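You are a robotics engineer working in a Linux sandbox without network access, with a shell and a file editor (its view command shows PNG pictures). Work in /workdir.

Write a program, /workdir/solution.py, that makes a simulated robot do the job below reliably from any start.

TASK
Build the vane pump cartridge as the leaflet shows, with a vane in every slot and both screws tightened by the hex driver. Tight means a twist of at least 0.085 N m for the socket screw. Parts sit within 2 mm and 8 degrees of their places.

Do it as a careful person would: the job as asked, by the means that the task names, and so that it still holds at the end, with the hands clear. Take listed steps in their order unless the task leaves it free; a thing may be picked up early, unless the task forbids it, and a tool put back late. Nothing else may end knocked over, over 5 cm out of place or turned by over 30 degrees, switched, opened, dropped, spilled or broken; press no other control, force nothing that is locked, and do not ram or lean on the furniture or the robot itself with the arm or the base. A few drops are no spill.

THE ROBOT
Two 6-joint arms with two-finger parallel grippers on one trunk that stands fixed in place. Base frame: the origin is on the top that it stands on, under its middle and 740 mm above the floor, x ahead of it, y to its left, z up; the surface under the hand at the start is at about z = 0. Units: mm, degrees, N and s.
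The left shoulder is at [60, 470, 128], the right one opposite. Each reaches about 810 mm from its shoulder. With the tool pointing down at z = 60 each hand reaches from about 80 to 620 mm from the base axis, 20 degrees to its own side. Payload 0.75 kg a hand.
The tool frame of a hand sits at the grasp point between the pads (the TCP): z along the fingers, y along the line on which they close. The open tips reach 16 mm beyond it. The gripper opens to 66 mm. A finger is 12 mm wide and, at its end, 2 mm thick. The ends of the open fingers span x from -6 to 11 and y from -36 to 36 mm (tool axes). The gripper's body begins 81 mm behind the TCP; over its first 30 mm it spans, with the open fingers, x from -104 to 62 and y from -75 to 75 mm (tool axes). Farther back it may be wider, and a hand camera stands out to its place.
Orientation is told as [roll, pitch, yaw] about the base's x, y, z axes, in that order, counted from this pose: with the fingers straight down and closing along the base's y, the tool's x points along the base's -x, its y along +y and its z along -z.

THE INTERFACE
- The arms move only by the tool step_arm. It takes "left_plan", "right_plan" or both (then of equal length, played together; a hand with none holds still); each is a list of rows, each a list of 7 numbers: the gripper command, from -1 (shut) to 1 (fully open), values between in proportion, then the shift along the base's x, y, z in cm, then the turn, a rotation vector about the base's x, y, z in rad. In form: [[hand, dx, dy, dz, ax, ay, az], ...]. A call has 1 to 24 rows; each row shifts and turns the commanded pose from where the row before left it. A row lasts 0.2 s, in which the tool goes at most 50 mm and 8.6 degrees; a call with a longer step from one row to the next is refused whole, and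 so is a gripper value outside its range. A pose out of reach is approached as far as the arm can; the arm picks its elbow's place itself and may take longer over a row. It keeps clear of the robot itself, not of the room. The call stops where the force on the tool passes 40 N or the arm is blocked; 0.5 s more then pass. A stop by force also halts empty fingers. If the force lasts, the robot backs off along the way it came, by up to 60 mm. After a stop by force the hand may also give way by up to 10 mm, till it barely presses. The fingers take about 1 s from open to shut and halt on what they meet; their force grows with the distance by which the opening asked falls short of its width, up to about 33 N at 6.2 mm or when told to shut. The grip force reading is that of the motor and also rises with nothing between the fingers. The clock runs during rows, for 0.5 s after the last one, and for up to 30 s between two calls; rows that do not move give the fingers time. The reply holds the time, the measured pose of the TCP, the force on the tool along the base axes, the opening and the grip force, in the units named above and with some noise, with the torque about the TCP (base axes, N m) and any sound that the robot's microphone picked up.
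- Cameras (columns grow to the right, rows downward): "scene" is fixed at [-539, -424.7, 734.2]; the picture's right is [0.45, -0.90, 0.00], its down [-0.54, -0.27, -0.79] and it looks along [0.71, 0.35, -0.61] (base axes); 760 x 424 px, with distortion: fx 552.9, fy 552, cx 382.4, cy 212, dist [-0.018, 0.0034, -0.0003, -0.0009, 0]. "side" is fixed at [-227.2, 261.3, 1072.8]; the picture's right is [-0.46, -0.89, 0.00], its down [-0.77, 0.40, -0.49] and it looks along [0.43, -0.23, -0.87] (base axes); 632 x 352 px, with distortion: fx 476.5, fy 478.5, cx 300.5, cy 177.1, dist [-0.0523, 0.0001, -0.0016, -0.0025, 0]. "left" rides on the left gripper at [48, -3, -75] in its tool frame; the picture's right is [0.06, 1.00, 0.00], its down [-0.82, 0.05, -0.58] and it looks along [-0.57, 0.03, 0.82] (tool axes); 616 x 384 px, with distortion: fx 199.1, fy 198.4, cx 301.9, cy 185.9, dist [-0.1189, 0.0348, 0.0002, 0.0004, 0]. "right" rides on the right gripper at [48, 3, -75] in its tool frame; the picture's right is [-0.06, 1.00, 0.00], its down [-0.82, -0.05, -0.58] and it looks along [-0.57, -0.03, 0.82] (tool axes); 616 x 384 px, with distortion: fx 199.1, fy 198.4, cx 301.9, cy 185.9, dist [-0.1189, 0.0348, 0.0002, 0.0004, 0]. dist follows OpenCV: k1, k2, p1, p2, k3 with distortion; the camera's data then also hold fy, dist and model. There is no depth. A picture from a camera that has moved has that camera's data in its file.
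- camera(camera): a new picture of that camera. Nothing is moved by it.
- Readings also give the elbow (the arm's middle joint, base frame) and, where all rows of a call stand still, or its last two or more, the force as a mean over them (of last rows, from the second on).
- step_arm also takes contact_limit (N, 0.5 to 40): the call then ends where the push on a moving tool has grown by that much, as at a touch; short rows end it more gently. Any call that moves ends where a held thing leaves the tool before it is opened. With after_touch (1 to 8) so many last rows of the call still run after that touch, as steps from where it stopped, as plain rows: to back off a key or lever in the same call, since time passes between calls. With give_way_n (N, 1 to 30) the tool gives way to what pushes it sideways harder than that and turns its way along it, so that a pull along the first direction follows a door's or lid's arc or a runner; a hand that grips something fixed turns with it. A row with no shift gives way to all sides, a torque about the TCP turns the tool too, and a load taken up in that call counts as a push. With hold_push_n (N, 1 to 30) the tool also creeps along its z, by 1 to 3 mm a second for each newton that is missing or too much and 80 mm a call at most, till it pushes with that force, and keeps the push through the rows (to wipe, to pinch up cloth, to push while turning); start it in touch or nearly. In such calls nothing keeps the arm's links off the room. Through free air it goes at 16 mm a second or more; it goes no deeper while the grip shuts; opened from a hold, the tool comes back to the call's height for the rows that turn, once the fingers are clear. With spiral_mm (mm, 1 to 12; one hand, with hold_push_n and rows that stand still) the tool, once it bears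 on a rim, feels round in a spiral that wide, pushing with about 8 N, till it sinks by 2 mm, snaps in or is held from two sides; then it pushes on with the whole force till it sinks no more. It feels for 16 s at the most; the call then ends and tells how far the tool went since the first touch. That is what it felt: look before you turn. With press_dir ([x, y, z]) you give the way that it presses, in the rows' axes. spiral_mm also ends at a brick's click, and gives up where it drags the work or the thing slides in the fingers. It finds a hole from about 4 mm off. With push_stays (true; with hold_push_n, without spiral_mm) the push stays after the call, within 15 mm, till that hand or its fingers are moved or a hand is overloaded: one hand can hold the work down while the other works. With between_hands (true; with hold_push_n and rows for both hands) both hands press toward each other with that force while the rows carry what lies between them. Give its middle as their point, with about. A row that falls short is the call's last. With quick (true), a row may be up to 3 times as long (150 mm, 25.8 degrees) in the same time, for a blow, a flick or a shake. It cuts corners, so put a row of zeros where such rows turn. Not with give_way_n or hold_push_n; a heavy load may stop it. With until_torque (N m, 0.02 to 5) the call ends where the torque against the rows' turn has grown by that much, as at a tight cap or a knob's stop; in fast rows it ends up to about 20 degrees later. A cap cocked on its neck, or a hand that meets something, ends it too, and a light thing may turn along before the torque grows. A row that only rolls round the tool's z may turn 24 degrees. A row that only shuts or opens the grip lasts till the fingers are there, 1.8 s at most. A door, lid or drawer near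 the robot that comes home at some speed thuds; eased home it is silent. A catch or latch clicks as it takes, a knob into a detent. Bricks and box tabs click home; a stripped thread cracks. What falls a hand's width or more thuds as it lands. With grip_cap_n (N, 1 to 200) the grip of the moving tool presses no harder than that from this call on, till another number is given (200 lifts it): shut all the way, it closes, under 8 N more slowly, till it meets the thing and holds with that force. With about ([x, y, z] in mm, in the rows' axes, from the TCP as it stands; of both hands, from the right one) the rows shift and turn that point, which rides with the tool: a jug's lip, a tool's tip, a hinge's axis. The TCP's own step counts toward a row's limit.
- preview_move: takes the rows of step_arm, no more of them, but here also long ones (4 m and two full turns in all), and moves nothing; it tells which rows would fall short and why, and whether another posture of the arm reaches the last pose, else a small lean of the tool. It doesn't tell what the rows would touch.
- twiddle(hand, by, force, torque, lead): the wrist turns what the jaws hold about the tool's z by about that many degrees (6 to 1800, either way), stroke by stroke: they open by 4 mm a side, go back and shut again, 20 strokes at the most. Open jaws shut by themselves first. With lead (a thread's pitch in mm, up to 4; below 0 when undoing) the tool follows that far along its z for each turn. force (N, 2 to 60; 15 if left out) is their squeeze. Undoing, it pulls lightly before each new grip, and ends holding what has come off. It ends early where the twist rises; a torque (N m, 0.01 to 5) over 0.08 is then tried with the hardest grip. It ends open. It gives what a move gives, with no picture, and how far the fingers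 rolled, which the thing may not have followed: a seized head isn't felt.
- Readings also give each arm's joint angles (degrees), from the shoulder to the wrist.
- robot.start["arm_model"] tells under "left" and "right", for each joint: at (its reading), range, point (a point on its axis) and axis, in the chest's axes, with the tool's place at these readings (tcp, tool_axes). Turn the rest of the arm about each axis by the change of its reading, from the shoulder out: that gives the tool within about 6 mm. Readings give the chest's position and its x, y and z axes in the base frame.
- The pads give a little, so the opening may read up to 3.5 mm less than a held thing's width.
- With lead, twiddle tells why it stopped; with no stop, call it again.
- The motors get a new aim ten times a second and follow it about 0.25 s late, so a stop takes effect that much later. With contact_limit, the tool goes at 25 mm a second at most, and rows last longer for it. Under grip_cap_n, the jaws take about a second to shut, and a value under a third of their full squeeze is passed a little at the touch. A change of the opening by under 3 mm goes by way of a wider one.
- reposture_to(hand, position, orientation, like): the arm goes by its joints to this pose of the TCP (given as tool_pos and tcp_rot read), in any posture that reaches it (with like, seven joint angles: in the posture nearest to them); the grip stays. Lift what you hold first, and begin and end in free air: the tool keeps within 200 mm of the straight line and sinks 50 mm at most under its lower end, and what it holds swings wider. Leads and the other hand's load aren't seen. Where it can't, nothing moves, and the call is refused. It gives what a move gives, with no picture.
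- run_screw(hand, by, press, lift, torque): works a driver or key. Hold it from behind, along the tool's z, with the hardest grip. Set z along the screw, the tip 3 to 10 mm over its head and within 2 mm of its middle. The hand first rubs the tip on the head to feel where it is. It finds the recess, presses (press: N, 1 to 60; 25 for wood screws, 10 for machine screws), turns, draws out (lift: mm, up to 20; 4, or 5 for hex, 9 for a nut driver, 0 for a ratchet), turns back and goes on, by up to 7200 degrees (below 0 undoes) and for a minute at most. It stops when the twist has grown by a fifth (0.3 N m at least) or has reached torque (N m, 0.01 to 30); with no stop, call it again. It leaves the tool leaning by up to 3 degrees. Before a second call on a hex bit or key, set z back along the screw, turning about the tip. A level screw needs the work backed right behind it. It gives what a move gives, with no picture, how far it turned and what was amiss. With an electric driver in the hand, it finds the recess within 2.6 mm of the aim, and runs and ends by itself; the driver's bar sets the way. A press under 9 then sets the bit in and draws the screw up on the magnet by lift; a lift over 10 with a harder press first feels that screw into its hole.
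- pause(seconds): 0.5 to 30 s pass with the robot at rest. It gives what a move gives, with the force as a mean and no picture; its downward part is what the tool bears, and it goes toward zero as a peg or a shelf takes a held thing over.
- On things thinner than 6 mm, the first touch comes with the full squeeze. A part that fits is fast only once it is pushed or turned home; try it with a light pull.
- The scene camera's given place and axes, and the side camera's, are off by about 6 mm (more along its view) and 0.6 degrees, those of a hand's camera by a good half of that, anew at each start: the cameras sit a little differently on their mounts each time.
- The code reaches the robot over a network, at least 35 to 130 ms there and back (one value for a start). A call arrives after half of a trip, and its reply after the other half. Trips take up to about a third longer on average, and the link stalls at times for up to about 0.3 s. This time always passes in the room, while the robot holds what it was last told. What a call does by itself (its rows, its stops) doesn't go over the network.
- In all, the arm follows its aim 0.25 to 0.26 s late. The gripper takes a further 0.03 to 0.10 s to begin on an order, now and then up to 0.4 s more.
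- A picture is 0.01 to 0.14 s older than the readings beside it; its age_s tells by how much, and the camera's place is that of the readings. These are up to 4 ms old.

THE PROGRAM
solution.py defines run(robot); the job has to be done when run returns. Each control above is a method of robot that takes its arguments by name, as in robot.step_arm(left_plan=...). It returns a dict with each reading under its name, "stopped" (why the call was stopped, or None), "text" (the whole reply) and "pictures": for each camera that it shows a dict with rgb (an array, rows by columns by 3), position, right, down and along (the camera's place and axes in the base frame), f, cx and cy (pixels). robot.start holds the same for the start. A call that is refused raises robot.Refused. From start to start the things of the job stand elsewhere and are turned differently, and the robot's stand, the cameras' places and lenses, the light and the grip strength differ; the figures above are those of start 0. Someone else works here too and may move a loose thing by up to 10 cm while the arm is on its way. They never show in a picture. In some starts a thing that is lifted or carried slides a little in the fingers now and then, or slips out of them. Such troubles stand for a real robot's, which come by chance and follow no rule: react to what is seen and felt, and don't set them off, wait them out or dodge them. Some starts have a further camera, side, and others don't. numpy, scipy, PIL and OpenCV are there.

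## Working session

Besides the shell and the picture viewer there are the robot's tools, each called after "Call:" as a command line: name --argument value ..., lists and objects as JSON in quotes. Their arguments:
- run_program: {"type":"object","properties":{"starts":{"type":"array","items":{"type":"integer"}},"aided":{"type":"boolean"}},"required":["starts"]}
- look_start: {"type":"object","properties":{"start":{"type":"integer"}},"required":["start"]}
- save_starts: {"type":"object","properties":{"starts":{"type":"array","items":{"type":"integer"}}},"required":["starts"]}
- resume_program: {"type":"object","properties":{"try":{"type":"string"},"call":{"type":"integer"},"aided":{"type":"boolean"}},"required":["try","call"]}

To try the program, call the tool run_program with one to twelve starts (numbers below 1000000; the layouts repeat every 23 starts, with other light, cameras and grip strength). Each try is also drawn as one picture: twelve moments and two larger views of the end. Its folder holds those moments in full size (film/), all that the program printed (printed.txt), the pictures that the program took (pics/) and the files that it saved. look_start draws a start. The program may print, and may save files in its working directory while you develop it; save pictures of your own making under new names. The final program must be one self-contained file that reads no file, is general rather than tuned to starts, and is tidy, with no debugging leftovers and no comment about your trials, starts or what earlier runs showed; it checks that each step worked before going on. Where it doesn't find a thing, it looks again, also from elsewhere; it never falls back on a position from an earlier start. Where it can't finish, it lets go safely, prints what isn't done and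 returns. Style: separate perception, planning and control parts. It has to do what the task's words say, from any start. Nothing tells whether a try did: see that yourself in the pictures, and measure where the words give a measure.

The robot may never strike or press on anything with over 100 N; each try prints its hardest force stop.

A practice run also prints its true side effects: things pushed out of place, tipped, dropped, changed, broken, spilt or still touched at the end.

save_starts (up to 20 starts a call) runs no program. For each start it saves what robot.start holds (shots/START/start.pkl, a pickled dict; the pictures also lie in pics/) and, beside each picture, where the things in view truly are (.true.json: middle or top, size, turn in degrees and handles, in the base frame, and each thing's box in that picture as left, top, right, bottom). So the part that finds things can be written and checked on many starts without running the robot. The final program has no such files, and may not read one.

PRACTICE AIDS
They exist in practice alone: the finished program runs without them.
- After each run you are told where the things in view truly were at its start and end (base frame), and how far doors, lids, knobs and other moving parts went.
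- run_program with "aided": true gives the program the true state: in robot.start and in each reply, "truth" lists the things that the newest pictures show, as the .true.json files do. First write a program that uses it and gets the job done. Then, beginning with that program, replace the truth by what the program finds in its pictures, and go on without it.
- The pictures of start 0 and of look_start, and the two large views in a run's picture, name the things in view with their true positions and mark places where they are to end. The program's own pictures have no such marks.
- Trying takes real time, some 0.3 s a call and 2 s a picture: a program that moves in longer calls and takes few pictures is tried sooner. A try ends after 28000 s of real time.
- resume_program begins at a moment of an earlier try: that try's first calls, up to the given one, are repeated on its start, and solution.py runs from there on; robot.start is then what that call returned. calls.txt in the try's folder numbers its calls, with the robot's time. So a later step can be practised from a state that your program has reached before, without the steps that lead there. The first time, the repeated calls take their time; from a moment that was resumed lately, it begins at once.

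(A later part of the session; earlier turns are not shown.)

```bash
cd /workdir; cat src/b_shapes.py src/c_vision.py
```

```text
# ============================================================================
# PERCEPTION: EDGE MODELS
# An edge is an array of samples [point, tangent, facing]. A sample shows only
# from the side that it faces; one with no facing shows from everywhere.
# ============================================================================

EDGE_STEP = 2.0


def arc(radius, z, centre=(0, 0), span=(0, 360), oval=0.0, facing=0.0):
    count = max(2, round(np.radians(span[1] - span[0]) * radius / EDGE_STEP))
    angles = span[0] + (span[1] - span[0]) * (np.arange(count) + 0.5) / count
    radii = radius + oval * np.cos(np.radians(2 * angles))
    zero = np.zeros(count)
    return np.c_[polar(radii, angles) + centre, zero + z,
                 polar(1, angles + 90), zero, polar(facing, angles), zero]


def segment(start, end, facing=(0, 0, 0), step=EDGE_STEP):
    start, along = np.array(start, float), np.subtract(end, start)
    count = max(1, round(norm(along) / step))
    shares = (np.arange(count)[:, None] + 0.5) / count
    return np.c_[start + shares * along, np.tile(np.r_[along / norm(along), facing], (count, 1))]


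def placed(edges, pose):
    turn = pose[:3, :3].T
    return np.c_[carried(pose, edges[:, :3]), edges[:, 3:6] @ turn, edges[:, 6:9] @ turn, edges[:, 9:]]


def wall(top_edge, height):
    """An outer wall: its top edge, facing outward, with the wall's height as a last column."""
    return np.c_[top_edge, np.full(len(top_edge), height)]


@dataclass
class Shape:
    """What shows of a thing: plain edges, walls, and posts (x, y, radius, foot, top).

    Posts and drums are upright cylinders that hide what lies behind them; posts also
    show their outline.
    """
    edges: list = field(default_factory=list)
    walls: list = field(default_factory=list)
    posts: list = field(default_factory=list)
    drums: list = field(default_factory=list)

    def __add__(self, other):
        return Shape(self.edges + other.edges, self.walls + other.walls,
                     self.posts + other.posts, self.drums + other.drums)

    def at(self, pose):
        """The same shape, stood at an upright pose."""
        def stood(cylinders):
            return [(*carried(pose, (x, y, 0))[:2], radius, foot + pose[2, 3], top + pose[2, 3])
                    for x, y, radius, foot, top in cylinders]
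        return Shape([placed(e, pose) for e in self.edges], [placed(w, pose) for w in self.walls],
                     stood(self.posts), stood(self.drums))

    def seen_from(self, eye):
        """The samples [point, tangent] that show from a place in the shape's own frame."""
        samples = np.vstack(self.edges + [self._wall_edges(w, eye) for w in self.walls]
                            + [line for post in self.posts for line in self._outline(post, eye)])
        rays = eye - samples[:, :3]
        shows = ~samples[:, 6:].any(1) | ((samples[:, 6:] * rays).sum(1) > 0.08 * norm(rays, axis=1))
        for x, y, radius, _, top in self.posts + self.drums:
            to_axis = (x, y) - samples[:, :2]
            under_top = np.clip((top - samples[:, 2]) / np.maximum(rays[:, 2], 1e-6), 0, 1)
            nearest = (to_axis * rays[:, :2]).sum(1) / ((rays[:, :2] ** 2).sum(1) + 1e-9)
            miss = norm(to_axis - np.clip(nearest, 0, under_top)[:, None] * rays[:, :2], axis=1)
            shows &= (miss > radius - 0.1) | (samples[:, 2] > top - 0.5)
        return samples[shows, :6]

    @staticmethod
    def _wall_edges(samples, eye):
        """A wall seen at a grazing angle shows its foot alone; a hidden one its top alone."""
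        rays = eye - samples[:, :3]
        width = (samples[:, 6:9] * rays).sum(1) * samples[:, 9] / (rays ** 2).sum(1)
        top = np.c_[samples[:, :6], np.zeros((len(samples), 3))]
        foot = top.copy()
        foot[:, 2] -= samples[:, 9]
        return np.vstack([top[(width < 0) | (width > 0.02)], foot[width > 0]])

    @staticmethod
    def _outline(post, eye):
        x, y, radius, foot, top = post
        to_eye = eye[:2] - (x, y)
        seen_length = (top - foot) * norm(to_eye) / norm(eye - (x, y, top))
        if norm(to_eye) < 1.5 * radius or seen_length < EDGE_STEP:
            return []
        spread = np.degrees(np.arccos(radius / norm(to_eye)))
        sides = polar(radius, bearing(to_eye) + np.array([-spread, spread])) + (x, y)
        step = EDGE_STEP * (top - foot) / seen_length
        return [segment((*side, foot), (*side, top), step=step) for side in sides]


def hole_mouths(z, pin_radius, screw_radius):
    return ([arc(pin_radius, z, hole) for hole in PIN_HOLES]
            + [arc(screw_radius, z, hole) for hole in SCREW_HOLES])


def disc_wall(height, radius=DISC_RADIUS):
    return Shape(walls=[wall(arc(radius, height, facing=1), height)])


def slab(length, width, height, corner=4.0):
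    """A block with cut corners."""
    x, y = length / 2 - 0.1, width / 2 - 0.1
    half = [(x, corner - y), (x, y - corner), (x - corner, y), (corner - x, y)]
    corners = np.c_[np.vstack([half, np.negative(half)]), np.full(8, height)]
    return Shape(walls=[wall(segment(a, b, np.cross(b - a, (0, 0, 1)) / norm(b - a), 3.0), height)
                        for a, b in zip(corners, np.roll(corners, -1, 0))])


def around(shape, angles):
    return sum((shape.at(upright(yaw=angle)) for angle in angles), Shape())


PORT_FACE = (Shape(hole_mouths(PORT_HEIGHT, 4.87, 4.04) + [arc(6.7, SHAFT_TOP)],
                   posts=[(0, 0, SHAFT_RADIUS, PORT_HEIGHT, SHAFT_TOP - 1)])
             + around(Shape([arc(r, PORT_HEIGHT, span=(27, 63)) for r in (18.4, 23.3)]
                            + [segment((*polar(19, a), PORT_HEIGHT), (*polar(23, a), PORT_HEIGHT))
                               for a in (25, 65)]), (0, 90, 180, 270)))
RING_FACE = Shape(hole_mouths(RING_HEIGHT, 5.15, 4.27) + [arc(26.6, RING_HEIGHT, oval=BORE_OVAL)])
TOP_FACE = Shape(hole_mouths(FLANGE_HEIGHT, 5.07, 4.11) + [arc(HUB_RADIUS, HUB_TOP), arc(9.16, HUB_TOP)],
                 posts=[(0, 0, HUB_RADIUS, FLANGE_HEIGHT, HUB_TOP)])
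ROTOR_BORE = Shape([arc(9.2, RING_HEIGHT)], drums=[(0, 0, ROTOR_RADIUS, 0, RING_HEIGHT)])
ROTOR_SLOTS = around(Shape([arc(ROTOR_RADIUS, RING_HEIGHT, span=(8, 28)),
                            segment((12.4, -1.5, RING_HEIGHT), (12.4, 1.5, RING_HEIGHT))]
                           + [segment((13, y, RING_HEIGHT), (23, y, RING_HEIGHT)) for y in (-2.42, 2.42)]),
                     SLOT_ANGLES)
SHAPES = {
    "port plate": PORT_FACE + disc_wall(PORT_HEIGHT),
    "cam ring": RING_FACE + disc_wall(RING_HEIGHT, 41.9)
    + Shape([arc(BORE_RADIUS, 1.0, oval=BORE_OVAL, facing=-1)]),
    "top plate": TOP_FACE + disc_wall(FLANGE_HEIGHT),
    "rotor": ROTOR_BORE + ROTOR_SLOTS
    + around(Shape([arc(ROTOR_RADIUS, 0, span=(8, 28), facing=1)]), SLOT_ANGLES),
    "vane block": slab(*TRAY_SIZE),
    "screw block": slab(*BLOCK_SIZE) + Shape(
        [arc(COLLAR_RADIUS, COLLAR_TOP)],
        posts=[(0, 0, COLLAR_RADIUS, BLOCK_SIZE[2], COLLAR_TOP)]).at(raised(DRIVER_SOCKET, -SOCKET_FLOOR)),
    "pin": Shape([arc(3.07, PIN_LENGTH)], posts=[(0, 0, PIN_RADIUS, 14, PIN_LENGTH - 1)]),
    "screw": Shape([arc(4.8, SCREW_LENGTH)], posts=[(0, 0, SHANK_RADIUS, 14, SHANK_LENGTH)],
                   drums=[(0, 0, HEAD_RADIUS, SHANK_LENGTH, SCREW_LENGTH)]),
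    "vane": Shape([segment((-4.5, y, VANE_HEIGHT), (4.5, y, VANE_HEIGHT)) for y in (-1.2, 1.2)]
                  + [segment((x, -1, VANE_HEIGHT), (x, 1, VANE_HEIGHT)) for x in (-5.1, 5.1)]),
    "hex driver": Shape(posts=[(0, 0, BIT_RADIUS, COLLAR_TOP, BIT_LENGTH)]),
}


# ============================================================================
# PERCEPTION: PICTURES AND FITS
# ============================================================================

CAMERA_MOUNTS = {
    "left": np.array([[0.0598, -0.8166, -0.5741, 48.40], [0.9982, 0.0488, 0.0346, -2.94],
                      [-0.0003, -0.5751, 0.8181, -75.02], [0, 0, 0, 1]]),
    "right": np.array([[-0.0598, -0.8168, -0.5739, 47.82], [0.9982, -0.0490, -0.0342, 2.82],
                       [-0.0002, -0.5749, 0.8182, -74.29], [0, 0, 0, 1]]),
}
MOUNT_SPREAD = np.array([3.0, 3.0, 4.0, 0.3, 0.3, 0.3])
DIRECTIONS = 8  # edges are sorted into this many directions
EDGE_NOISE = 0.6  # px


def finger_corners(opening, sign):
    """A finger's outline in the tool frame: down its back, across its tip, up its pad."""
    y = opening / 2
    back, rear = np.array([8.19, y + 2.1, TIP_Z]), np.array([-1.45, y - 0.08, TIP_Z])
    corners = [back + 30 * np.array([0.203, 0.418, -1]), back, (8.19, y - 0.02, TIP_Z),
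               rear, rear + 30 * np.array([-0.365, 0.10, -1])]
    return np.array(corners) * (1, sign, 1)


def finger_shape(opening):
    edges = []
    for sign in (-1, 1):
        corners = finger_corners(opening, sign)
        for a, b in (corners[:2], corners[2:4], corners[3:]):
            inset = 2 * (b - a) / norm(b - a)
            edges.append(segment(a + inset, b - inset, step=norm(b - a) / 14))
    return Shape(edges)


class Picture:
    """A picture of a hand's camera, with the camera's pose and the pixels that the hand hides."""

    def __init__(self, data, camera, stance=None):
        self.data, self.camera, self.stance = data, camera, stance
        self.rgb = np.asarray(data["rgb"], np.float32)
        self.smooth = cv2.GaussianBlur(self.rgb, (0, 0), 0.6)
        self.free = np.zeros(self.rgb.shape[:2], np.uint8)
        self.free[3:-3, 3:-3] = 1

    def project(self, points):
        local = carried(inv(self.camera), points)
        depth = np.maximum(local[..., 2], 1.0)
        x, y = np.clip(local[..., 0] / depth, -3, 3), np.clip(local[..., 1] / depth, -3, 3)
        k1, k2, p1, p2, k3 = self.data.get("dist", np.zeros(5))
        r2 = x * x + y * y
        gain = 1 + r2 * (k1 + r2 * (k2 + r2 * k3))
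        u = x * gain + 2 * p1 * x * y + p2 * (r2 + 2 * x * x)
        v = y * gain + 2 * p2 * x * y + p1 * (r2 + 2 * y * y)
        return np.stack([self.data["f"] * u + self.data["cx"],
                         self.data.get("fy", self.data["f"]) * v + self.data["cy"]], -1)

    def index(self, pixels):
        rows, columns = self.free.shape
        return (np.clip(pixels[..., 1] + 0.5, 0, rows - 1).astype(int),
                np.clip(pixels[..., 0] + 0.5, 0, columns - 1).astype(int))

    def shows(self, points):
        return self.free[self.index(self.project(points))] > 0

    def colours(self, points):
        return self.smooth[self.index(self.project(points))]

    def hide(self, outline):
        outline = np.round(outline).astype(np.int32)
        cv2.fillPoly(self.free, [outline], 0)
        cv2.polylines(self.free, [outline], True, 0, 5)

    def hide_fingers(self, tool, opening):
        rows, columns = self.free.shape
        for sign, border in ((-1, 0), (1, columns)):
            pixels = self.project(carried(tool, finger_corners(opening, sign)))
            pad = pixels[4] + 8 * (pixels[4] - pixels[3])
            self.hide(np.vstack([(border, pixels[0, 1] - 8), pixels, pad, (border, 2 * rows)]))
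        self.free[int(0.86 * rows):] = 0

    def hide_solid(self, points):
        self.hide(cv2.convexHull(self.project(points).astype(np.float32))[:, 0])

    @cached_property
    def tint(self):
        """How much redder than the bench each pixel is, as a log ratio of red to blue."""
        redness = np.log((self.smooth[..., 0] + 6) / (self.smooth[..., 2] + 6))
        return redness - np.median(redness[(self.free > 0) & (redness > -0.2)])

    @cached_property
    def edge_distance(self):
        """For each direction, how far each pixel lies from an edge that runs that way."""
        tone = cv2.GaussianBlur(16 * np.sqrt(self.rgb + 8), (0, 0), 0.9)
        dx, dy = cv2.Sobel(tone, -1, 1, 0), cv2.Sobel(tone, -1, 0, 1)
        channel = np.hypot(dx, dy).argmax(2)[..., None]
        dx, dy = (np.take_along_axis(d, channel, 2)[..., 0] for d in (dx, dy))
        floor = max(10.0, 2.0 * float(np.median(np.hypot(dx, dy))))
        on_edge = cv2.Canny(np.int16(dx), np.int16(dy), floor, 2 * floor, L2gradient=True) > 0
        running = np.arctan2(dx, -dy) * DIRECTIONS / np.pi
        return np.array([cv2.distanceTransform(
            np.uint8(~(on_edge & (abs(wrapped(running - k, DIRECTIONS)) < 1))), cv2.DIST_L2, 3)
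            for k in range(DIRECTIONS)])

    def samples(self, shape, pose):
        """The shape's visible samples, as points and tangents in the outer frame."""
        samples = shape.seen_from((inv(pose) @ self.camera)[:3, 3])
        return carried(pose, samples[:, :3]), samples[:, 3:] @ pose[:3, :3].T

    def trace(self, points, tangents):
        pixels = self.project(points)
        along = self.project(points + 0.1 * tangents) - pixels
        return pixels, along / (norm(along, axis=-1, keepdims=True) + 1e-9)

    def match(self, shape, pose, shifts, slack, most=160):
        """How well the shape's edges lie on the picture's (0 to 1), for each shift of the pose."""
        points, tangents = self.samples(shape, pose)
        chosen = np.linspace(0, len(points) - 1, min(most, len(points))).astype(int)
        points, (_, along) = points[chosen], self.trace(points[chosen], tangents[chosen])
        running = np.round(np.arctan2(along[:, 1], along[:, 0]) * DIRECTIONS / np.pi).astype(int)
        where = self.index(self.project(np.float32(points + np.reshape(shifts, (-1, 1, 3)))))
        near = np.maximum(0, 1 - self.edge_distance[(running % DIRECTIONS, *where)] / slack)
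        free = self.free[where]
        return (near * free).sum(1) / (free.sum(1) + 0.15 * len(points) + 1e-9)

    def nearest_edges(self, pixels, along, reach):
        """For each sample, the way across it to the best edge within reach, and if there is one."""
        across = np.c_[-along[:, 1], along[:, 0]]
        ways = np.arange(-reach - 1, reach + 1.01, 0.25)
        profile = 0
        for aside in (-1, 0, 1):
            line = np.float32((pixels + aside * along)[:, None] + ways[:, None] * across[:, None])
            profile = profile + cv2.remap(self.smooth, line, None, cv2.INTER_CUBIC) / 3
        slope, ways = norm(profile[:, 4:] - profile[:, :-4], axis=2), ways[3:-3]
        before, middle, after = slope[:, :-2], slope[:, 1:-1], slope[:, 2:]
        peak = (middle > before) & (middle >= after) & (middle > 2.5 + 0.025 * profile[:, 3:-3].mean(2))
        merit = peak * np.sqrt(middle) * np.exp(-(ways / reach) ** 2)
        best = np.arange(len(pixels)), merit.argmax(1)
        bend = np.minimum((before - 2 * middle + after)[best], -1e-6)
        return ways[best[1]] + 0.125 * np.clip((before - after)[best] / bend, -1, 1), peak.any(1)


@dataclass
class Fit:
    """A fitted pose. step and weight are the picture's own estimate and its information."""
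    pose: np.ndarray
    step: np.ndarray
    weight: np.ndarray
    hits: int = 0
    shown: int = 0

    @property
    def share(self):
        return self.hits / (self.shown + 5)


def refine(picture, shape, prior, covariance, start, reaches=(6, 4, 3, 2, 1.5, 1.5)):
    """Draws the shape's edges onto the picture's, within what the prior allows."""
    fit = Fit(start, np.zeros(6), np.zeros((6, 6)))
    firmness = inv(covariance)
    for reach in reaches:
        points, tangents = picture.samples(shape, fit.pose)
        shown = picture.shows(points)
        if shown.sum() < 6:
            return Fit(start, np.zeros(6), np.zeros((6, 6)))
        points = points[shown]
        pixels, along = picture.trace(points, tangents[shown])
        way, found = picture.nearest_edges(pixels, along, reach)
        by_shift = ((picture.project(points + 0.1 * np.eye(3)[:, None]) - pixels)
                    * np.c_[-along[:, 1], along[:, 0]]).sum(2).T / 0.1
        slopes = np.c_[by_shift, np.radians(np.cross(points - fit.pose[:3, 3], by_shift))]
        to_prior, step = step_between(fit.pose, prior), np.zeros(6)
        for _ in range(4):
            trust = found / (1 + ((way - slopes @ step) / (0.4 * reach)) ** 2) ** 2
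            weighted = slopes.T * trust / (EDGE_NOISE * reach / 1.5) ** 2
            weight = weighted @ slopes
            step = np.linalg.solve(weight + firmness, weighted @ way + firmness @ to_prior)
        hits = found & (abs(way - slopes @ step) < 0.7)
        weight += 1e-4 * np.eye(6)
        own_step = np.linalg.solve(weight, weighted @ (way - slopes @ step))
        fit = Fit(nudged(fit.pose, step), own_step, weight, int(hits.sum()), len(points))
    return fit


def locate(picture, shape, prior, covariance, size):
    """The best fit of a standing shape within about three deviations of the prior."""
    spread = 3 * np.sqrt(np.diag(covariance))
    pitch = 3 * norm(prior[:3, 3] - picture.camera[:3, 3]) / picture.data["f"]
    shifts = np.array(list(itertools.product(
        symmetric_range(min(spread[0], 36), pitch), symmetric_range(min(spread[1], 36), pitch), [0])))
    guesses = []
    for turn in symmetric_range(min(spread[5], 90), np.degrees(1.5 * pitch / size)):
        scores = picture.match(shape, prior @ upright(yaw=turn), shifts, slack=5)
        guesses += [(scores[i], *shifts[i, :2], turn) for i in np.argsort(-scores)[:4]]
    starts = []
    for _, *guess in sorted(guesses, reverse=True):
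        apart = (norm(np.subtract(guess, other) * (1, 1, np.radians(size))) for other in starts)
        if len(starts) < 5 and all(distance > 2.5 * pitch for distance in apart):
            starts.append(guess)
    fits = [refine(picture, shape, prior, covariance, upright(x, y) @ prior @ upright(yaw=turn))
            for x, y, turn in starts]
    fits.append(refine(picture, shape, prior, covariance, prior, (3, 2, 1.5, 1.5)))

    def merit(fit):
        strayed = step_between(prior, fit.pose)
        return fit.hits / (fit.shown + 40) - min(0.1, 0.005 * strayed @ np.linalg.solve(covariance, strayed))

    return max(fits, key=merit)


def best_turn(picture, shape, pose, half_range):
    """The turn about its own axis at which a shape fits best, and that fit."""
    turns = symmetric_range(half_range, 1.5)
    scores = [picture.match(shape, pose @ upright(yaw=turn), (0, 0, 0), slack=2.5)[0] for turn in turns]
    start = pose @ upright(yaw=turns[np.argmax(scores)])
    fit = refine(picture, shape, start, np.diag([0.2, 0.2, 0.2, 0.1, 0.1, 3]) ** 2, start, (2, 1.5, 1.5))
    return yaw_of(inv(pose) @ fit.pose), fit


def fit_mount(side, shots):
    """Where the camera truly sits on the hand, from pictures of the fingers at known openings."""
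    nominal = CAMERA_MOUNTS[side]
    lens = frame(nominal[:3, 3])
    prior, covariance = lens, np.diag(MOUNT_SPREAD ** 2)
    for data, opening in shots:
        picture, shape = Picture(data, nominal), finger_shape(opening).at(inv(lens))
        spread = 3.2 * np.sqrt(np.diag(covariance))
        shifts = np.array(list(itertools.product(*(symmetric_range(s, 0.8) for s in spread[:3]))))
        best = shifts[np.argsort(-picture.match(shape, prior, shifts, slack=3))[:40:8]]
        fit = max((refine(picture, shape, prior, covariance, frame(shift) @ prior, (3, 2, 1.5, 1, 1))
                   for shift in best), key=lambda fit: fit.hits)
        if fit.share < 0.6:
            return None
        prior, covariance = fit.pose, inv(inv(covariance) + fit.weight)
    return lens @ inv(prior) @ nominal
```

```bash
cd /workdir; cat src/d_belief.py src/d_search.py src/d_w_held.py src/d_x_bench.py
```

```text
# ============================================================================
# PERCEPTION: WHERE THINGS LIE BY AN ARM'S READINGS
# ============================================================================

JOINT_ERROR = np.array([0.6, 0.7, 0.9, 1.5, 2.0, 2.5])  # lasting offsets of the joints' readings
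JOINT_WANDER = np.array([0.08, 0.2, 0.25, 0.25, 0.3, 0.3])  # offsets that change with the posture
POSTURE_SCALE = np.array([40.0, 20.0, 30.0, 25.0, 30.0, 120.0])
TOOL_ERROR = np.array([1.0, 1.0, 1.0, 0.6, 0.6, 0.6])
JOINT_PLAY = np.array([0.04, 0.06, 0.08, 0.22, 0.22, 0.15])  # offsets that change with each long move
LOAD_ERROR = np.array([0.02, 0.3, 0.4, 0.3, 0.4, 0.05])  # further offsets under a heavy part
SIGHTING_NOISE = np.array([0.12, 0.12, 0.25, 0.2, 0.2, 0.12])


@dataclass(eq=False)
class Place:
    """A thing's rough pose on the bench; doubt is the variance of its x, y and yaw so far."""
    pose: np.ndarray
    doubt: np.ndarray

    def loosen(self, shift, turn):
        self.doubt = self.doubt + np.square([shift, shift, turn])


@dataclass
class Stance:
    """An arm at a pose, the heavy part that it holds, and the count of its long moves."""
    side: str
    tool: np.ndarray
    load: str
    visit: int


class Sighting:
    """A place as an arm in some stance reads it; with no stance, the place itself."""

    def __init__(self, stance, place):
        self.stance, self.place, self.doubt = stance, place, place.doubt
        if stance:
            tool, point = stance.tool, place.pose[:3, 3]
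            self.angles = joint_angles(stance.side, tool)
            self.by_joint = joint_jacobian(stance.side, tool, point)
            self.by_tool = TOOL_ERROR * np.c_[np.vstack([tool[:3, :3], np.zeros((3, 3))]),
                                              by_turns(tool[:3, 3], tool[:3, :3].T, point)]

    def covariance(self, other):
        result, mine, theirs = np.zeros((6, 6)), self.stance, other.stance
        if mine and theirs and mine.side == theirs.side:
            alike = np.exp(-0.5 * np.sum(((self.angles - other.angles) / POSTURE_SCALE) ** 2))
            same_load = mine.load is not None and mine.load == theirs.load
            variance = (JOINT_ERROR ** 2 + alike * JOINT_WANDER ** 2 + same_load * LOAD_ERROR ** 2
                        + (mine.visit == theirs.visit) * JOINT_PLAY ** 2)
            result += (self.by_joint * variance) @ other.by_joint.T + self.by_tool @ other.by_tool.T
        if self.place is other.place:
            x, y, yaw = np.minimum(self.doubt, other.doubt)
            result += np.diag([x, y, 0.1, 0.02, 0.02, yaw])
        return result


class Belief:
    """A Gaussian process over all sightings: the arms' errors and the things' places together."""

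    def __init__(self):
        self.sightings = []
        self.factor = np.zeros((0, 0))  # Cholesky factor of the sightings' covariance
        self.whitened = np.zeros(0)

    def _condition(self, sighting):
        links = np.zeros((0, 6))
        if self.sightings:
            cross = np.vstack([old.covariance(sighting) for old in self.sightings])
            links = solve_triangular(self.factor, cross, lower=True, check_finite=False)
        return links, links.T @ self.whitened, sighting.covariance(sighting) - links.T @ links

    def expect(self, sighting):
        """The thing's pose as that arm reads it in that posture, and the covariance of it."""
        _, mean, covariance = self._condition(sighting)
        return nudged(sighting.place.pose, mean), covariance + np.diag(SIGHTING_NOISE ** 2)

    def learn(self, sighting, fit):
        links, mean, covariance = self._condition(sighting)
        surprise = step_between(sighting.place.pose, fit.pose) + fit.step - mean
        corner = np.linalg.cholesky(covariance + np.diag(SIGHTING_NOISE ** 2) + inv(fit.weight))
        self.factor = np.block([[self.factor, np.zeros_like(links)], [links.T, corner]])
        self.whitened = np.r_[self.whitened, solve_triangular(corner, surprise, lower=True)]
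        self.sightings.append(sighting)


# ============================================================================
# PERCEPTION: FINDING THINGS ANYWHERE ON THE BENCH
# ============================================================================

BENCH_X, BENCH_Y = (-180.0, 420.0), (-480.0, 480.0)
BLUE, STEEL, BRASS, ORANGE = (-9, -0.45), (-0.4, 0.12), (0.1, 9), (0.45, 9)  # ranges of tint


def patch_ring(radius, z):
    return arc(radius, z)[::4, :3]


def patch_rows(length, y, z):
    return np.array(list(itertools.product(np.linspace(8 - length / 2, length / 2 - 8, 7), (-y, y), [z])))


@dataclass
class Looks:
    """How a thing looks: its edges, its radius, the turn after which it looks the same
    again, and patches (points, range of tint)."""
    shape: Shape
    size: float
    period: float
    patches: list

    def tint_share(self, picture, pose, shifts=(0, 0, 0)):
        """The share of the patches' visible points that have their tint, for each shift."""
        right = shown = 0
        for points, (low, high) in self.patches:
            where = picture.index(picture.project(carried(pose, points) + np.reshape(shifts, (-1, 1, 3))))
            tint, free = picture.tint[where], picture.free[where]
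            right, shown = right + (free * (tint > low) * (tint < high)).sum(1), shown + free.sum(1)
        return right / (shown + 1)

    def merit(self, picture, fit):
        return fit.hits / (fit.shown + 40) * (0.5 + 0.5 * self.tint_share(picture, fit.pose)[0])


def rough_poses(picture, looks, taken, count=2):
    """The most promising poses of a standing thing in a picture, away from the taken spots."""
    tile = 60.0
    shifts = np.array(list(itertools.product(*[symmetric_range(tile / 2, 4)] * 2, [0])))
    turns = np.arange(0, looks.period, 6 if looks.size > DISC_RADIUS else looks.period / 3)
    guesses = []
    for x, y in itertools.product(np.arange(*BENCH_X, tile) + tile / 2, np.arange(*BENCH_Y, tile) + tile / 2):
        if norm(picture.camera[:2, 3] - (x, y)) > max(1.15 * picture.camera[2, 3], 220):
            continue
        near = shifts[picture.shows(shifts + (x, y, 10))]
        for spot in taken:
            near = near[norm(near[:, :2] + (x, y) - spot, axis=1) > DISC_RADIUS]
        for turn in turns if len(near) else ():
            pose = upright(x, y, 0, turn)
            tints = looks.tint_share(picture, pose, near)
            likely = tints > 0.4
            if likely.any():
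                scores = picture.match(looks.shape, pose, near[likely], slack=4, most=70) * (1 + tints[likely])
                guesses.append((scores.max(), frame(near[likely][scores.argmax()]) @ pose))
    chosen = []
    for score, pose in sorted(guesses, key=lambda guess: -guess[0]):
        if len(chosen) < count and all(norm((pose - other)[:2, 3]) > 30 for _, other in chosen):
            chosen.append((score, pose))
    return chosen


def find_anywhere(pictures, looks, taken, count=6):
    """The best fit of a thing in the pictures, as (merit, picture, fit)."""
    rough = [(score, picture, pose) for picture in pictures
             for score, pose in rough_poses(picture, looks, taken)]
    covariance = np.diag([3, 3, 6, 2.5, 2.5, 3 if looks.size > DISC_RADIUS else looks.period / 6]) ** 2
    found = [(0.0, None, None)]
    for _, picture, pose in sorted(rough, key=lambda guess: -guess[0])[:count]:
        for turn in (0, 180) if looks.period > 180 else (0,):
            fit = locate(picture, looks.shape, turned(pose, turn), covariance, looks.size)
            found.append((looks.merit(picture, fit), picture, fit))
    return max(found, key=lambda candidate: candidate[0])


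# ============================================================================
# PERCEPTION: THE THING IN THE HAND
# Its pose is given in the tool frame.
# ============================================================================

DISC_SIZES = {"port plate": DISC_RADIUS, "cam ring": DISC_RADIUS, "rotor": ROTOR_RADIUS, "top plate": DISC_RADIUS}
DRIVER_CAP = Shape([arc(8.7, DRIVER_LENGTH, span=(start, start + 360)) for start in (0, 6)])


def in_tool_axes(tool, spread):
    """The covariance of a pose that is unsure by the spread along and about the tool's axes."""
    axes = np.kron(np.eye(2), tool[:3, :3])
    return axes @ np.diag(spread) ** 2 @ axes.T


def held_disc(picture, name, pose):
    tool = picture.stance.tool
    fit = locate(picture, SHAPES[name], tool @ pose, np.diag([1.5, 1.5, 1.5, 1.5, 1.5, 2.5]) ** 2, DISC_SIZES[name])
    say('  held', name, fit.hits, fit.shown, step_between(pose, inv(tool) @ fit.pose))  # dev
    return inv(tool) @ fit.pose if fit.share > 0.55 else None


def rod_end(picture, line):
    """The pixel at which a thin rod ends, on a line of pixels that runs up along it."""
    def strip(pixels, across, along):
        return np.mean([cv2.remap(picture.smooth, np.float32(pixels + shift)[None], None, cv2.INTER_CUBIC)[0]
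                        for shift in itertools.product(across, along)], 0)

    def contrast(pixels, along):
        middle = strip(pixels, (-1, 0, 1), along)
        return np.minimum(*(norm(middle - strip(pixels, [side], along), axis=1) for side in (-5, 5)))

    ending = np.max([contrast(line + (aside, 0), (1.5, 2.5, 3.5, 4.5))
                     - 3 * contrast(line + (aside, 0), (-1.5, -2.5, -3.5)) for aside in (-1.5, 0, 1.5)], 0)
    end = line[ending.argmax()]
    shifts = symmetric_range(2.5, 0.1)[:, None] * (1, 0)
    flanks = [norm(strip(end + shifts, [side + 1.5], range(2, 10))
                   - strip(end + shifts, [side - 1.5], range(2, 10)), axis=1) for side in (-3.2, 3.2)]
    line = line + shifts[np.prod(flanks, 0).argmax()]
    edge = norm(strip(line, (-1, 0, 1), [0.75]) - strip(line, (-1, 0, 1), [-0.75]), axis=1)
    return line[(edge * (abs(line[:, 1] - end[1]) < 2)).argmax()]


def point_at(picture, pixel, z):
    """The point of the tool frame at this z that shows at the pixel."""
    point = np.array([0, 0, z], float)
    for _ in range(4):
        near = picture.project(carried(picture.stance.tool, point + np.array([(0, 0, 0), (1, 0, 0), (0, 1, 0)])))
        point[:2] += np.linalg.solve((near[1:] - near[0]).T, pixel - near[0])
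    return point


def rod_pose(pose, foot, toward):
    """A rod's pose moved to a new foot and leant toward a point, without spinning it."""
    lean = np.cross(pose[:3, 2], (toward - foot) / norm(toward - foot))
    return nudged(pose, np.r_[foot - pose[:3, 3], np.degrees(lean)])


def held_driver(picture, pose):
    """The bit's end gives the driver's lean, and the handle's cap how far it has slid."""
    tool, length, rim = picture.stance.tool, pose[2, 3], np.array([BIT_RADIUS - 0.2, 0, 0])
    line = symmetric_range(9, 0.1)[:, None] * (1, 0, 0) + rim + (0, 0, length)
    end = rod_end(picture, picture.project(carried(tool, line)))
    poses = [tool @ rod_pose(pose, point_at(picture, end, length + slide) - rim, np.array([0, 0, TIP_Z / 2]))
             for slide in symmetric_range(14, 0.5)]
    start = max(poses, key=lambda guess: picture.match(DRIVER_CAP, guess, (0, 0, 0), slack=5)[0])
    fit = refine(picture, DRIVER_CAP, start, in_tool_axes(tool, [0.02, 0.02, 2, 0.5, 0.2, 0.1]), start, (4, 3, 2, 1.5))
    fitted = inv(tool) @ fit.pose
    tip = point_at(picture, end, fitted[2, 3]) - rim
    say('  held driver', fit.hits, fit.shown, tip)  # dev
    return rod_pose(pose, tip, carried(fitted, (0, 0, DRIVER_LENGTH))) if fit.share > 0.6 else None


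def hide_held(picture, name, pose):
    pose, before = picture.stance.tool @ pose, picture.free.copy()
    for piece in BODIES[name]:
        picture.hide_solid(carried(pose, piece))
    if name == "cam ring":
        for z in (0, RING_HEIGHT):
            bore = picture.project(carried(pose, arc(BORE_RADIUS - 1.5, z, oval=BORE_OVAL)[:, :3]))
            before &= cv2.fillPoly(np.zeros_like(before), [np.int32(bore + 0.5)], 1)
        picture.free |= before


# ============================================================================
# PERCEPTION: THE STATE OF THE BENCH
# ============================================================================

THINGS = ("screw block", "vane block", "port plate", "cam ring", "rotor", "top plate")
STOCKED_IN = {"pin": "screw block", "screw": "screw block", "hex driver": "screw block", "vane": "vane block"}
GOOD_SHARE, FAIR_SHARE, FAIR_MERIT = 0.55, 0.47, 0.45
PUSHED = np.diag([8.0, 8.0, 0, 0, 0, 8.0]) ** 2  # the covariance of a thing that has had a push


def apart(pose, other, shift, turn):
    step = step_between(pose, other)
    return norm(step[:2]) > shift or abs(step[5]) > turn


class Bench:
    """Where things stand, what is left in the blocks and what is built on the port plate."""

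    def __init__(self):
        self.belief = Belief()
        self.places = {}
        self.homes = {}  # where each thing was last found by a search
        self.stock = {"pin": list(PIN_SOCKETS), "screw": list(SCREW_SOCKETS),
                      "vane": list(VANE_SOCKETS), "hex driver": [DRIVER_SOCKET]}
        self.built = {name: [] for name in ("pin", "rotor", "cam ring", "vane", "top plate", "screw")}
        self.spin = 0.0  # the rotor's turn on the port plate

    def looks(self, name):
        if name == "port plate":
            return self._cartridge_looks()
        if name in DISC_SIZES:
            patch = {"cam ring": (34, RING_HEIGHT), "rotor": (18, RING_HEIGHT), "top plate": (28, FLANGE_HEIGHT)}
            return Looks(SHAPES[name], DISC_SIZES[name], 36 if name == "rotor" else 180,
                         [(patch_ring(*patch[name]), STEEL)])
        shape = sum((SHAPES[kind].at(socket) for kind, block in STOCKED_IN.items() if block == name
                     for socket in self.stock[kind]), SHAPES[name])
        length, width, height = TRAY_SIZE if name == "vane block" else BLOCK_SIZE
        patches = [(patch_rows(length, width / 2 - 7, height), BLUE)]
        if name == "screw block" and self.stock["hex driver"]:
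            patches.append((carried(DRIVER_SOCKET, [(0, 0, z) for z in range(76, 122, 15)]), ORANGE))
        return Looks(shape, length / 2, 180 if name == "vane block" else 360, patches)

    def _cartridge_looks(self):
        on_plate = upright(z=PORT_HEIGHT)
        if self.built["top plate"]:
            shape = (SHAPES["top plate"].at(upright(z=RING_TOP))
                     + Shape([arc(DISC_RADIUS, z, facing=1) for z in (0, PORT_HEIGHT)]))
            return Looks(shape, DISC_RADIUS, 180, [(patch_ring(28, STACK_TOP), STEEL)])
        shape, face, tint = SHAPES["port plate"], PORT_HEIGHT, BRASS
        if self.built["cam ring"]:
            shape, face, tint = (RING_FACE + disc_wall(RING_HEIGHT, 41.9)).at(on_plate), RING_TOP, STEEL
        for seat in self.built["pin"]:
            shape += Shape(SHAPES["pin"].edges, posts=[(0, 0, PIN_RADIUS, face - seat[2, 3], PIN_LENGTH - 1)]).at(seat)
        if self.built["rotor"]:
            shape += ROTOR_BORE.at(on_plate)
        return Looks(shape, DISC_RADIUS, 180, [(patch_ring(29, face), tint)])

    def pose(self, name):
        """Where a thing most likely truly stands."""
        return flattened(self.belief.expect(Sighting(None, self.places[name]))[0])

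    def expect(self, stance, name):
        return self.belief.expect(Sighting(stance, self.places[name]))

    def learn(self, stance, name, fit):
        """Takes in a fit; a thing that turns up far from its place gets a new one."""
        blank = Place(flattened(fit.pose), np.zeros(3))
        pose = flattened(blank.pose @ inv(self.belief.expect(Sighting(stance, blank))[0]) @ fit.pose)
        if name not in self.places or apart(self.places[name].pose, pose, 12, 5):
            self.places[name] = Place(pose, np.square([15.0, 15.0, 6.0]))
        expected, covariance = self.expect(stance, name)
        surprise = step_between(expected, fit.pose)
        if (surprise ** 2 > 12 * np.diag(covariance))[[0, 1, 5]].any():
            self.places[name].loosen(norm(surprise[:2]), abs(surprise[5]))
        self.belief.learn(Sighting(stance, self.places[name]), fit)

    def track(self, picture, name):
        """The fit of a thing near where it is expected, or None."""
        looks = self.looks(name)
        expected, covariance = self.expect(picture.stance, name)
        fit = locate(picture, looks.shape, expected, 2 * covariance, looks.size)
        if fit.share < GOOD_SHARE + 0.1:
            pushed = locate(picture, looks.shape, expected, covariance + PUSHED, looks.size)
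            say('  wide', pushed.hits, pushed.shown, step_between(expected, pushed.pose))  # dev
            if pushed.share > GOOD_SHARE and pushed.hits > 1.2 * fit.hits + 10:
                fit = pushed
        say('  look', name, fit.hits, fit.shown, step_between(expected, fit.pose), np.sqrt(np.diag(covariance)))  # dev
        note(picture, [(looks.shape, fit.pose)], name)  # dev
        if fit.share < FAIR_SHARE or fit.hits < 30:
            return None
        self.learn(picture.stance, name, fit)
        return fit

    def find(self, pictures, name):
        """Seeks a thing all over the pictures; tells whether it was found."""
        looks = self.looks(name)
        taken = [self.pose(other)[:2, 3] for other in self.places if other != name]
        merit, picture, fit = find_anywhere(pictures, looks, taken)
        say('  find', name, round(merit, 2), fit and (fit.hits, fit.shown, fit.pose[:3, 3], yaw_of(fit.pose)))  # dev
        if merit < FAIR_MERIT:
            return False
        if name in self.places:
            turn = yaw_of(self.places[name].pose) - yaw_of(fit.pose)
            fit.pose = fit.pose @ upright(yaw=turn - wrapped(turn, looks.period))
        self.learn(picture.stance, name, fit)
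        for other in pictures:
            if other is not picture and other.shows(fit.pose[:3, 3]) and norm((other.camera - fit.pose)[:2, 3]) < 260:
                self.track(other, name)
        self.homes[name] = self.pose(name)
        return True

    def track_spin(self, picture, plate):
        """Follows the rotor's turn; tells whether its slots show where they should."""
        turn, fit = best_turn(picture, ROTOR_SLOTS, plate @ upright(z=PORT_HEIGHT, yaw=self.spin), 18)
        say('  spin', round(self.spin + turn, 1), fit.hits, fit.shown)  # dev
        if fit.share > GOOD_SHARE:
            self.spin += turn
        return fit.share > GOOD_SHARE
```

```bash
cd /workdir; cat src/e_plan.py src/e_z_handling.py
```

```text
# ============================================================================
# PLANNING: REACH AND ROOM
# Obstacles are upright cylinders (x, y, radius, foot, top).
# ============================================================================

HAND_BODY = np.vstack([box_points((-34, 34), (-75, 75), (-115, -81), 18),
                       box_points((-104, -34), (-25, 25), (-150, -100), 18),
                       box_points((36, 64), (-16, 16), (-100, -66), 18),
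                       box_points((-40, 40), (-40, 40), (-240, -130), 30)])
STAND = np.array([(0, 0, 52, 0, 45), (0, 0, 42, 45, 95)]
                 + [(-0.4 * (z - 70), 0, 26, z, z + 30) for z in range(95, 520, 30)]
                 + [(*shoulder[:2], *size) for shoulder in SHOULDERS.values()
                    for size in ((100, 0, 140), (88, 140, 190))])
NO_WAY = 1000.0  # the cost of a pose that is out of reach


def hand_points(opening):
    fingers = [(x, sign * (opening / 2 + out), TIP_Z - up)
               for up in (0, 6, 12, 20, 30, 42, 56, 70, 84) for sign in (-1, 1)
               for x in (-1.5 - 0.3 * up, TIP_X, 8.2 + 0.2 * up) for out in (0, 2 + 0.45 * up)]
    return np.vstack([HAND_BODY, fingers])


def clearance(points, obstacles):
    """The least distance between any of the points and any of the obstacles."""
    x, y, radius, foot, top = np.transpose(obstacles)[:, :, None]
    beside = np.hypot(points[:, 0] - x, points[:, 1] - y) - radius
    return float(np.maximum(beside, np.maximum(points[:, 2] - top, foot - points[:, 2])).min())


def stretch(side, tool):
    """The distance from shoulder to wrist, as a share of the longest possible."""
    return norm(wrist_of(tool) - SHOULDERS[side]) / (UPPER_ARM + FOREARM)


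def joint_room(side, tool):
    angles = joint_angles(side, tool)
    return float(np.minimum(angles - JOINT_LOW, JOINT_HIGH - angles).min())


def swing(side, start, end):
    """The turn about the vertical between two tool poses, the way that the wrist can roll."""
    change = joint_angles(side, end) - joint_angles(side, start)
    by_joints = change[0] - change[5]
    return by_joints + wrapped(bearing(end[:, 1]) - bearing(start[:, 1]) - by_joints)


def glide(side, start, end, stride, turn_stride=7.5):
    """Even steps from one tool pose to the other, without the first."""
    yaw = swing(side, start, end)
    step = step_between(start, turned(end, -yaw))
    count = int(max(norm(step[:3]) / stride, (abs(yaw) + norm(step[3:])) / turn_stride)) + 1
    return [turned(nudged(start, step * share), yaw * share) for share in np.arange(1, count + 1) / count]


def eased(side, start, end):
    """A step, cut finer where the arm is nearly straight and its elbow would have to hurry."""
    near, far = sorted(stretch(side, tool) for tool in (start, end))
    count = int((far - near) * (UPPER_ARM + FOREARM) / max(6.0, 75 * (1 - far ** 2))) + 1
    return [nudged(start, step_between(start, end) * part / count) for part in range(1, count)] + [end]


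def bulk(bench, name, worked_on):
    """A thing as obstacles in its own frame; of the thing worked on, only what stands out."""
    def posts(sockets, radius, length):
        return [(*socket[:2, 3], radius, 0, socket[2, 3] + length) for socket in sockets]

    if name == "screw block":
        driver = posts(bench.stock["hex driver"], HANDLE_RADIUS + 1, DRIVER_LENGTH)
        return driver if worked_on else (
            driver + [(x, 0, 24, 0, BLOCK_SIZE[2]) for x in range(-85, 86, 34)]
            + posts([DRIVER_SOCKET], COLLAR_RADIUS, COLLAR_TOP)
            + posts(bench.stock["pin"] + bench.stock["screw"], HEAD_RADIUS, SCREW_LENGTH))
    if worked_on:
        return posts(bench.built["pin"], PIN_RADIUS, PIN_LENGTH - 1) if name == "port plate" else []
    if name == "vane block":
        return posts(VANE_SOCKETS, 18, VANE_HEIGHT)
    if name == "port plate":
        return [(0, 0, DISC_RADIUS, 0, RING_TOP + HUB_TOP if bench.built["top plate"] else STACK_TOP)]
    return [(0, 0, DISC_SIZES[name], 0, HUB_TOP)]


def in_reach(side, tool, most=0.985):
    """The pose, drawn toward the shoulder as far as need be."""
    inward = polar(3, bearing(SHOULDERS[side] - tool[:3, 3]))
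    for _ in range(100):
        if stretch(side, tool) > most:
            tool = upright(*inward) @ tool
    return tool


class Planner:
    """Judges poses and finds ways among the things on the bench.

    Beyond the span of the things along x, room is left for a leaflet that leans away.
    """

    def __init__(self, bench, worked_on=None):
        poses = {name: bench.pose(name) for name in bench.places}
        obstacles = [drum for name, pose in poses.items()
                     for drum in Shape(drums=bulk(bench, name, name == worked_on)).at(pose).drums]
        along_x = [0, 260] + [pose[0, 3] for pose in poses.values()] + [drum[0] for drum in obstacles]
        self.obstacles = np.vstack([STAND, np.reshape(obstacles, (-1, 5))])
        self.span = (min(along_x) - 60, max(along_x) + 60)

    def room(self, tool, body):
        points = carried(tool, body)
        lean = 0.45 * points[:, 2] + 1000 * (points[:, 2] > 285)
        to_ends = np.minimum(points[:, 0] - self.span[0], self.span[1] - points[:, 0]) + lean
        return min(clearance(points, self.obstacles), float(to_ends.min()))

    def cost(self, side, tool, body):
        """How awkward it is to work at a pose and to rise from it; 100 or more is not to be tried."""
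        above = raised(tool, 45)
        if stretch(side, above) > 0.985 or min(joint_room(side, tool), joint_room(side, above)) < 8:
            return NO_WAY
        room = min(self.room(tool, body), self.room(above, body))
        body_room = min(self.room(tool, HAND_BODY), self.room(above, HAND_BODY))
        return (100 * (room < 1) + max(0.0, 8 - room) + 0.04 * max(0.0, 32 - body_room) ** 2
                + 200 * max(0.0, stretch(side, tool) - 0.88) + 0.005 * abs(joint_angles(side, tool)[5]))

    def is_tight(self, side, tool, body):
        return stretch(side, raised(tool, 20)) > 0.975 or joint_room(side, tool) < 4 or self.room(tool, body) < 10

    def way(self, side, start, end, body):
        """Poses to pass: up, across (round an obstacle if need be), and down at the end."""
        low = max(start[2, 3], end[2, 3])
        across = np.r_[polar(1, bearing(end[:, 3] - start[:, 3]) + 90), 0]
        options = sorted(itertools.product((0, 15, 30, 45, 60, 90, 120, 160), (0, 60, -60, 130, -130)),
                         key=lambda option: option[0] + 0.3 * abs(option[1]))
        best_room, best = -np.inf, None
        for rise, detour in options:
            first, last = (raised(pose, low + rise - pose[2, 3]) for pose in (start, end))
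            straight = [first] + glide(side, first, last, 25)
            middle = [frame(detour * across) @ straight[len(straight) // 2]] if detour else []
            corners = [in_reach(side, pose) for pose in (first, *middle, last)]
            passed = [pose for a, b in zip(corners, corners[1:]) for pose in glide(side, a, b, 25, 15)]
            room = min(self.room(pose, body) for pose in corners[:1] + passed)
            if room > best_room + 2:
                best_room, best = room, corners + [end]
            if room >= 20:
                break
        return best


# ============================================================================
# PLANNING: GRIPS, SEATS AND THE PLACE OF WORK
# ============================================================================

ALL_ROUND = range(0, 360, 30)
LEAN = 15.0  # a leaning hand reaches things that stand close to its shoulder


def grip_poses(tip_height, yaws, x=0.0, lean=0.0):
    """Poses of the tool, pointing down, with the middle of its fingertips at (x, 0, tip_height)."""
    return [upright(x, 0, tip_height, yaw) @ DOWN @ frame(turn=(0, lean, 0)) @ frame((-TIP_X, 0, -TIP_Z))
            for yaw in yaws]


def bore_radius(angle):
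    return BORE_RADIUS + BORE_OVAL * np.cos(np.radians(2 * angle))


def wall_grips(angles, lean=0.0):
    return [upright(yaw=angle) @ grip for angle in angles
            for grip in grip_poses(5 + lean / 10, (90, 270), (DISC_RADIUS + bore_radius(angle)) / 2, lean)]


@dataclass
class Handling:
    """How a part is taken and fitted."""
    grips: list  # poses of the tool in the part's frame
    spare_grips: list
    widths: tuple  # the range in which the opening reads with the part in the fingers
    opening: float  # of the fingers as they come down round the part and as they let go
    height: float
    drawn: float  # how deep it stands in its block
    mouth: float  # how high above its seat it first meets the cartridge
    plunge: float  # how far it is led on from there
    overdrive: float  # how far the command may run ahead of the tool on that way


HANDLING = {
    "port plate": Handling(grip_poses(17, ALL_ROUND), grip_poses(18, ALL_ROUND, lean=LEAN),
                           (12, 18), 34, SHAFT_TOP, drawn=0, mouth=0, plunge=0, overdrive=9),
    "pin": Handling(grip_poses(26, ALL_ROUND), [],
                    (5, 9), 22, PIN_LENGTH, drawn=14, mouth=10, plunge=10, overdrive=6),
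    "rotor": Handling(grip_poses(8, SLOT_ANGLES + 18), grip_poses(8, SLOT_ANGLES + 18, lean=LEAN),
                      (42, 49), 60, RING_HEIGHT, drawn=0, mouth=18, plunge=18, overdrive=8),
    "cam ring": Handling(wall_grips((45, 225)), wall_grips((0, 90, 135, 180, 270, 315)) + wall_grips((45, 225), LEAN),
                         (12, 21), 30, RING_HEIGHT, drawn=0, mouth=30, plunge=13, overdrive=6),
    "vane": Handling(grip_poses(12, (0, 180)), [],
                     (0.8, 4), 14, VANE_HEIGHT, drawn=6, mouth=20, plunge=10, overdrive=4),
    "top plate": Handling(grip_poses(13, ALL_ROUND), grip_poses(14, ALL_ROUND, lean=LEAN),
                          (32, 39), 52, HUB_TOP, drawn=0, mouth=10, plunge=10, overdrive=7),
    "screw": Handling(grip_poses(33, range(0, 360, 15)), [],
                      (7, 11), 22, SCREW_LENGTH, drawn=14, mouth=30, plunge=29, overdrive=5),
    "hex driver": Handling([grip @ frame((TIP_X, 0, 0)) for grip in grip_poses(84, range(15, 360, 30))], [],
                           (19, 26), 44, DRIVER_LENGTH, drawn=30, mouth=0, plunge=0, overdrive=4),
}
REACH_WITH_DRIVER, REACH_WITH_PART = 515.0, 535.0  # from a shoulder, along the bench
DRIVER_ASIDE = 22.0  # the bit shows against the bare bench this far out from a screw


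def nearest_side(pose):
    return min(SHOULDERS, key=lambda side: norm(SHOULDERS[side] - pose[:3, 3]))


def seats(bench, kind, number):
    """The poses, all as good as each other, in which a part may end."""
    if kind == "pin":
        return [upright(*PIN_HOLES[number], SOCKET_FLOOR, yaw) for yaw in range(0, 360, 20)]
    if kind == "screw":
        return [upright(*SCREW_HOLES[number], PORT_HEIGHT, yaw) for yaw in range(0, 360, 20)]
    if kind == "vane":
        slot = bench.spin + SLOT_ANGLES[number]
        radius = min(18.9, 6.2 + bore_radius(slot) / 2)
        return [upright(yaw=slot) @ upright(radius, 0, PORT_HEIGHT, yaw) for yaw in (0, 180)]
    if kind == "rotor":
        return [upright(z=PORT_HEIGHT, yaw=yaw) for yaw in SLOT_ANGLES]
    return [upright(z=PORT_HEIGHT if kind == "cam ring" else RING_TOP, yaw=yaw) for yaw in (0, 180)]


def view_cost(tool):
    """Favours a tool pose, in the work's frame, that has the camera over the work's middle."""
    return norm(carried(tool, (40, 0, 0))[:2]) / 25


def work_spot(bench):
    """Where the port plate is best built on: clear of the rest, and in easy reach of its arms.

    On a new spot it is turned to have both screws equally far from the arm that tightens them.
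    """
    plate = bench.pose("port plate")
    spots = np.vstack([plate[:2, 3], list(itertools.product(range(125, 251, 5), range(-160, 161, 5)))])
    cost = 0.03 * norm(spots - plate[:2, 3], axis=1)
    cost[1:] += 8
    for name in set(THINGS) - {"port plate"}:
        pose = bench.pose(name)
        cost += np.maximum(0, norm(spots - SHOULDERS[nearest_side(pose)][:2], axis=1) - REACH_WITH_PART)
        x, y, radius, _, top = np.transpose(Shape(drums=bulk(bench, name, False)).at(pose).drums)[:, :, None]
        gaps = np.hypot(spots[:, 0] - x, spots[:, 1] - y) - radius - DISC_RADIUS
        cost += 1000 * (gaps.min(0) < 8) + 3 * np.maximum(0, 22 - gaps.min(0))
        cost += 0.5 * (np.maximum(0, 90 - gaps) * (top > 100)).max(0)
    shoulder = SHOULDERS[nearest_side(bench.pose("screw block"))][:2]
    reach = norm(spots - shoulder, axis=1) + 15
    beside = polar(norm(SCREW_HOLES[0]) + DRIVER_ASIDE, yaw_of(plate) + bearing(SCREW_HOLES[0]))
    reach[0] = max(norm(spots[0] + sign * beside - shoulder) for sign in (-1, 1))
    best = (cost + np.maximum(0, reach - REACH_WITH_DRIVER)).argmin()
    return upright(*spots[best], 0, bearing(spots[best] - shoulder) + 90 - bearing(SCREW_HOLES[0])) if best else plate


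def shifted(tool, back, aside):
    """The tool pose moved level: back, away from its camera, and aside, along its y."""
    return upright(*polar(back, bearing(tool[:, 1]) - 90) + polar(aside, bearing(tool[:, 1]))) @ tool


def inspection_views(bench, tool):
    """Tool poses, in the port plate's frame, that show the whole cartridge between the fingers."""
    yaw = bearing((inv(bench.pose("port plate")) @ tool)[:, 1]) - 90
    above = grip_poses(RING_TOP + HUB_TOP + 18, [yaw])[0]
    return [shifted(above, back, aside) for back, aside in ((10, 0), (20, 30), (20, -30))]


def vane_cost(planner, side, pose):
    """How awkward it is to take a vane that stands at this pose."""
    handling = HANDLING["vane"]
    return min(planner.cost(side, pose @ grip, hand_points(handling.opening)) for grip in handling.grips)


def tray_spot(bench, urge):
    """The nearest free place for the vane block at which all of its vanes are easy to take.

    urge counts against its present place.
    """
    pose, planner = bench.pose("vane block"), Planner(bench, "vane block")
    side, (length, width, height) = nearest_side(pose), TRAY_SIZE
    outline = box_points((-length / 2, length / 2), (-width / 2, width / 2), (0, height), 12)
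    least_room = min(8.0, planner.room(pose, outline))
    low, high = min(pose[0, 3], 60), max(pose[0, 3], 230)

    def cost(shift):
        spot = upright(*shift) @ pose
        room = min(planner.room(upright(*share * shift) @ pose, outline) for share in (0.3, 0.6, 1))
        if room < least_room or not low <= spot[0, 3] <= high:
            return np.inf
        worst = max(vane_cost(planner, side, spot @ socket) for socket in bench.stock["vane"])
        return worst + (6 + 0.4 * norm(shift) if shift.any() else urge)

    shifts = [np.zeros(2)] + [polar(way, angle) for way in range(20, 101, 10) for angle in range(0, 360, 20)]
    return upright(*min(shifts, key=cost)) @ pose


def survey_pose(side, x, y, height=300):
    """The tool with its camera at a point, looking down and toward the middle of the bench."""
    tool = upright(yaw=-90 * np.sign(SHOULDERS[side][1])) @ DOWN @ frame(turn=(0, 7, 0))
    return in_reach(side, frame((x, y, height) - (tool @ CAMERA_MOUNTS[side])[:3, 3]) @ tool, 0.95)


def survey_poses(side, second_round=False):
    views = (((60, 300), (110, 90), (210, 130), (280, 300)) if second_round
             else ((220, 380), (130, 270), (130, 160), (150, 50)))
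    return [survey_pose(side, x, y * np.sign(SHOULDERS[side][1])) for x, y in views]


def rest_pose(side):
    return upright(250, 0.93 * SHOULDERS[side][1], 220) @ DOWN
```

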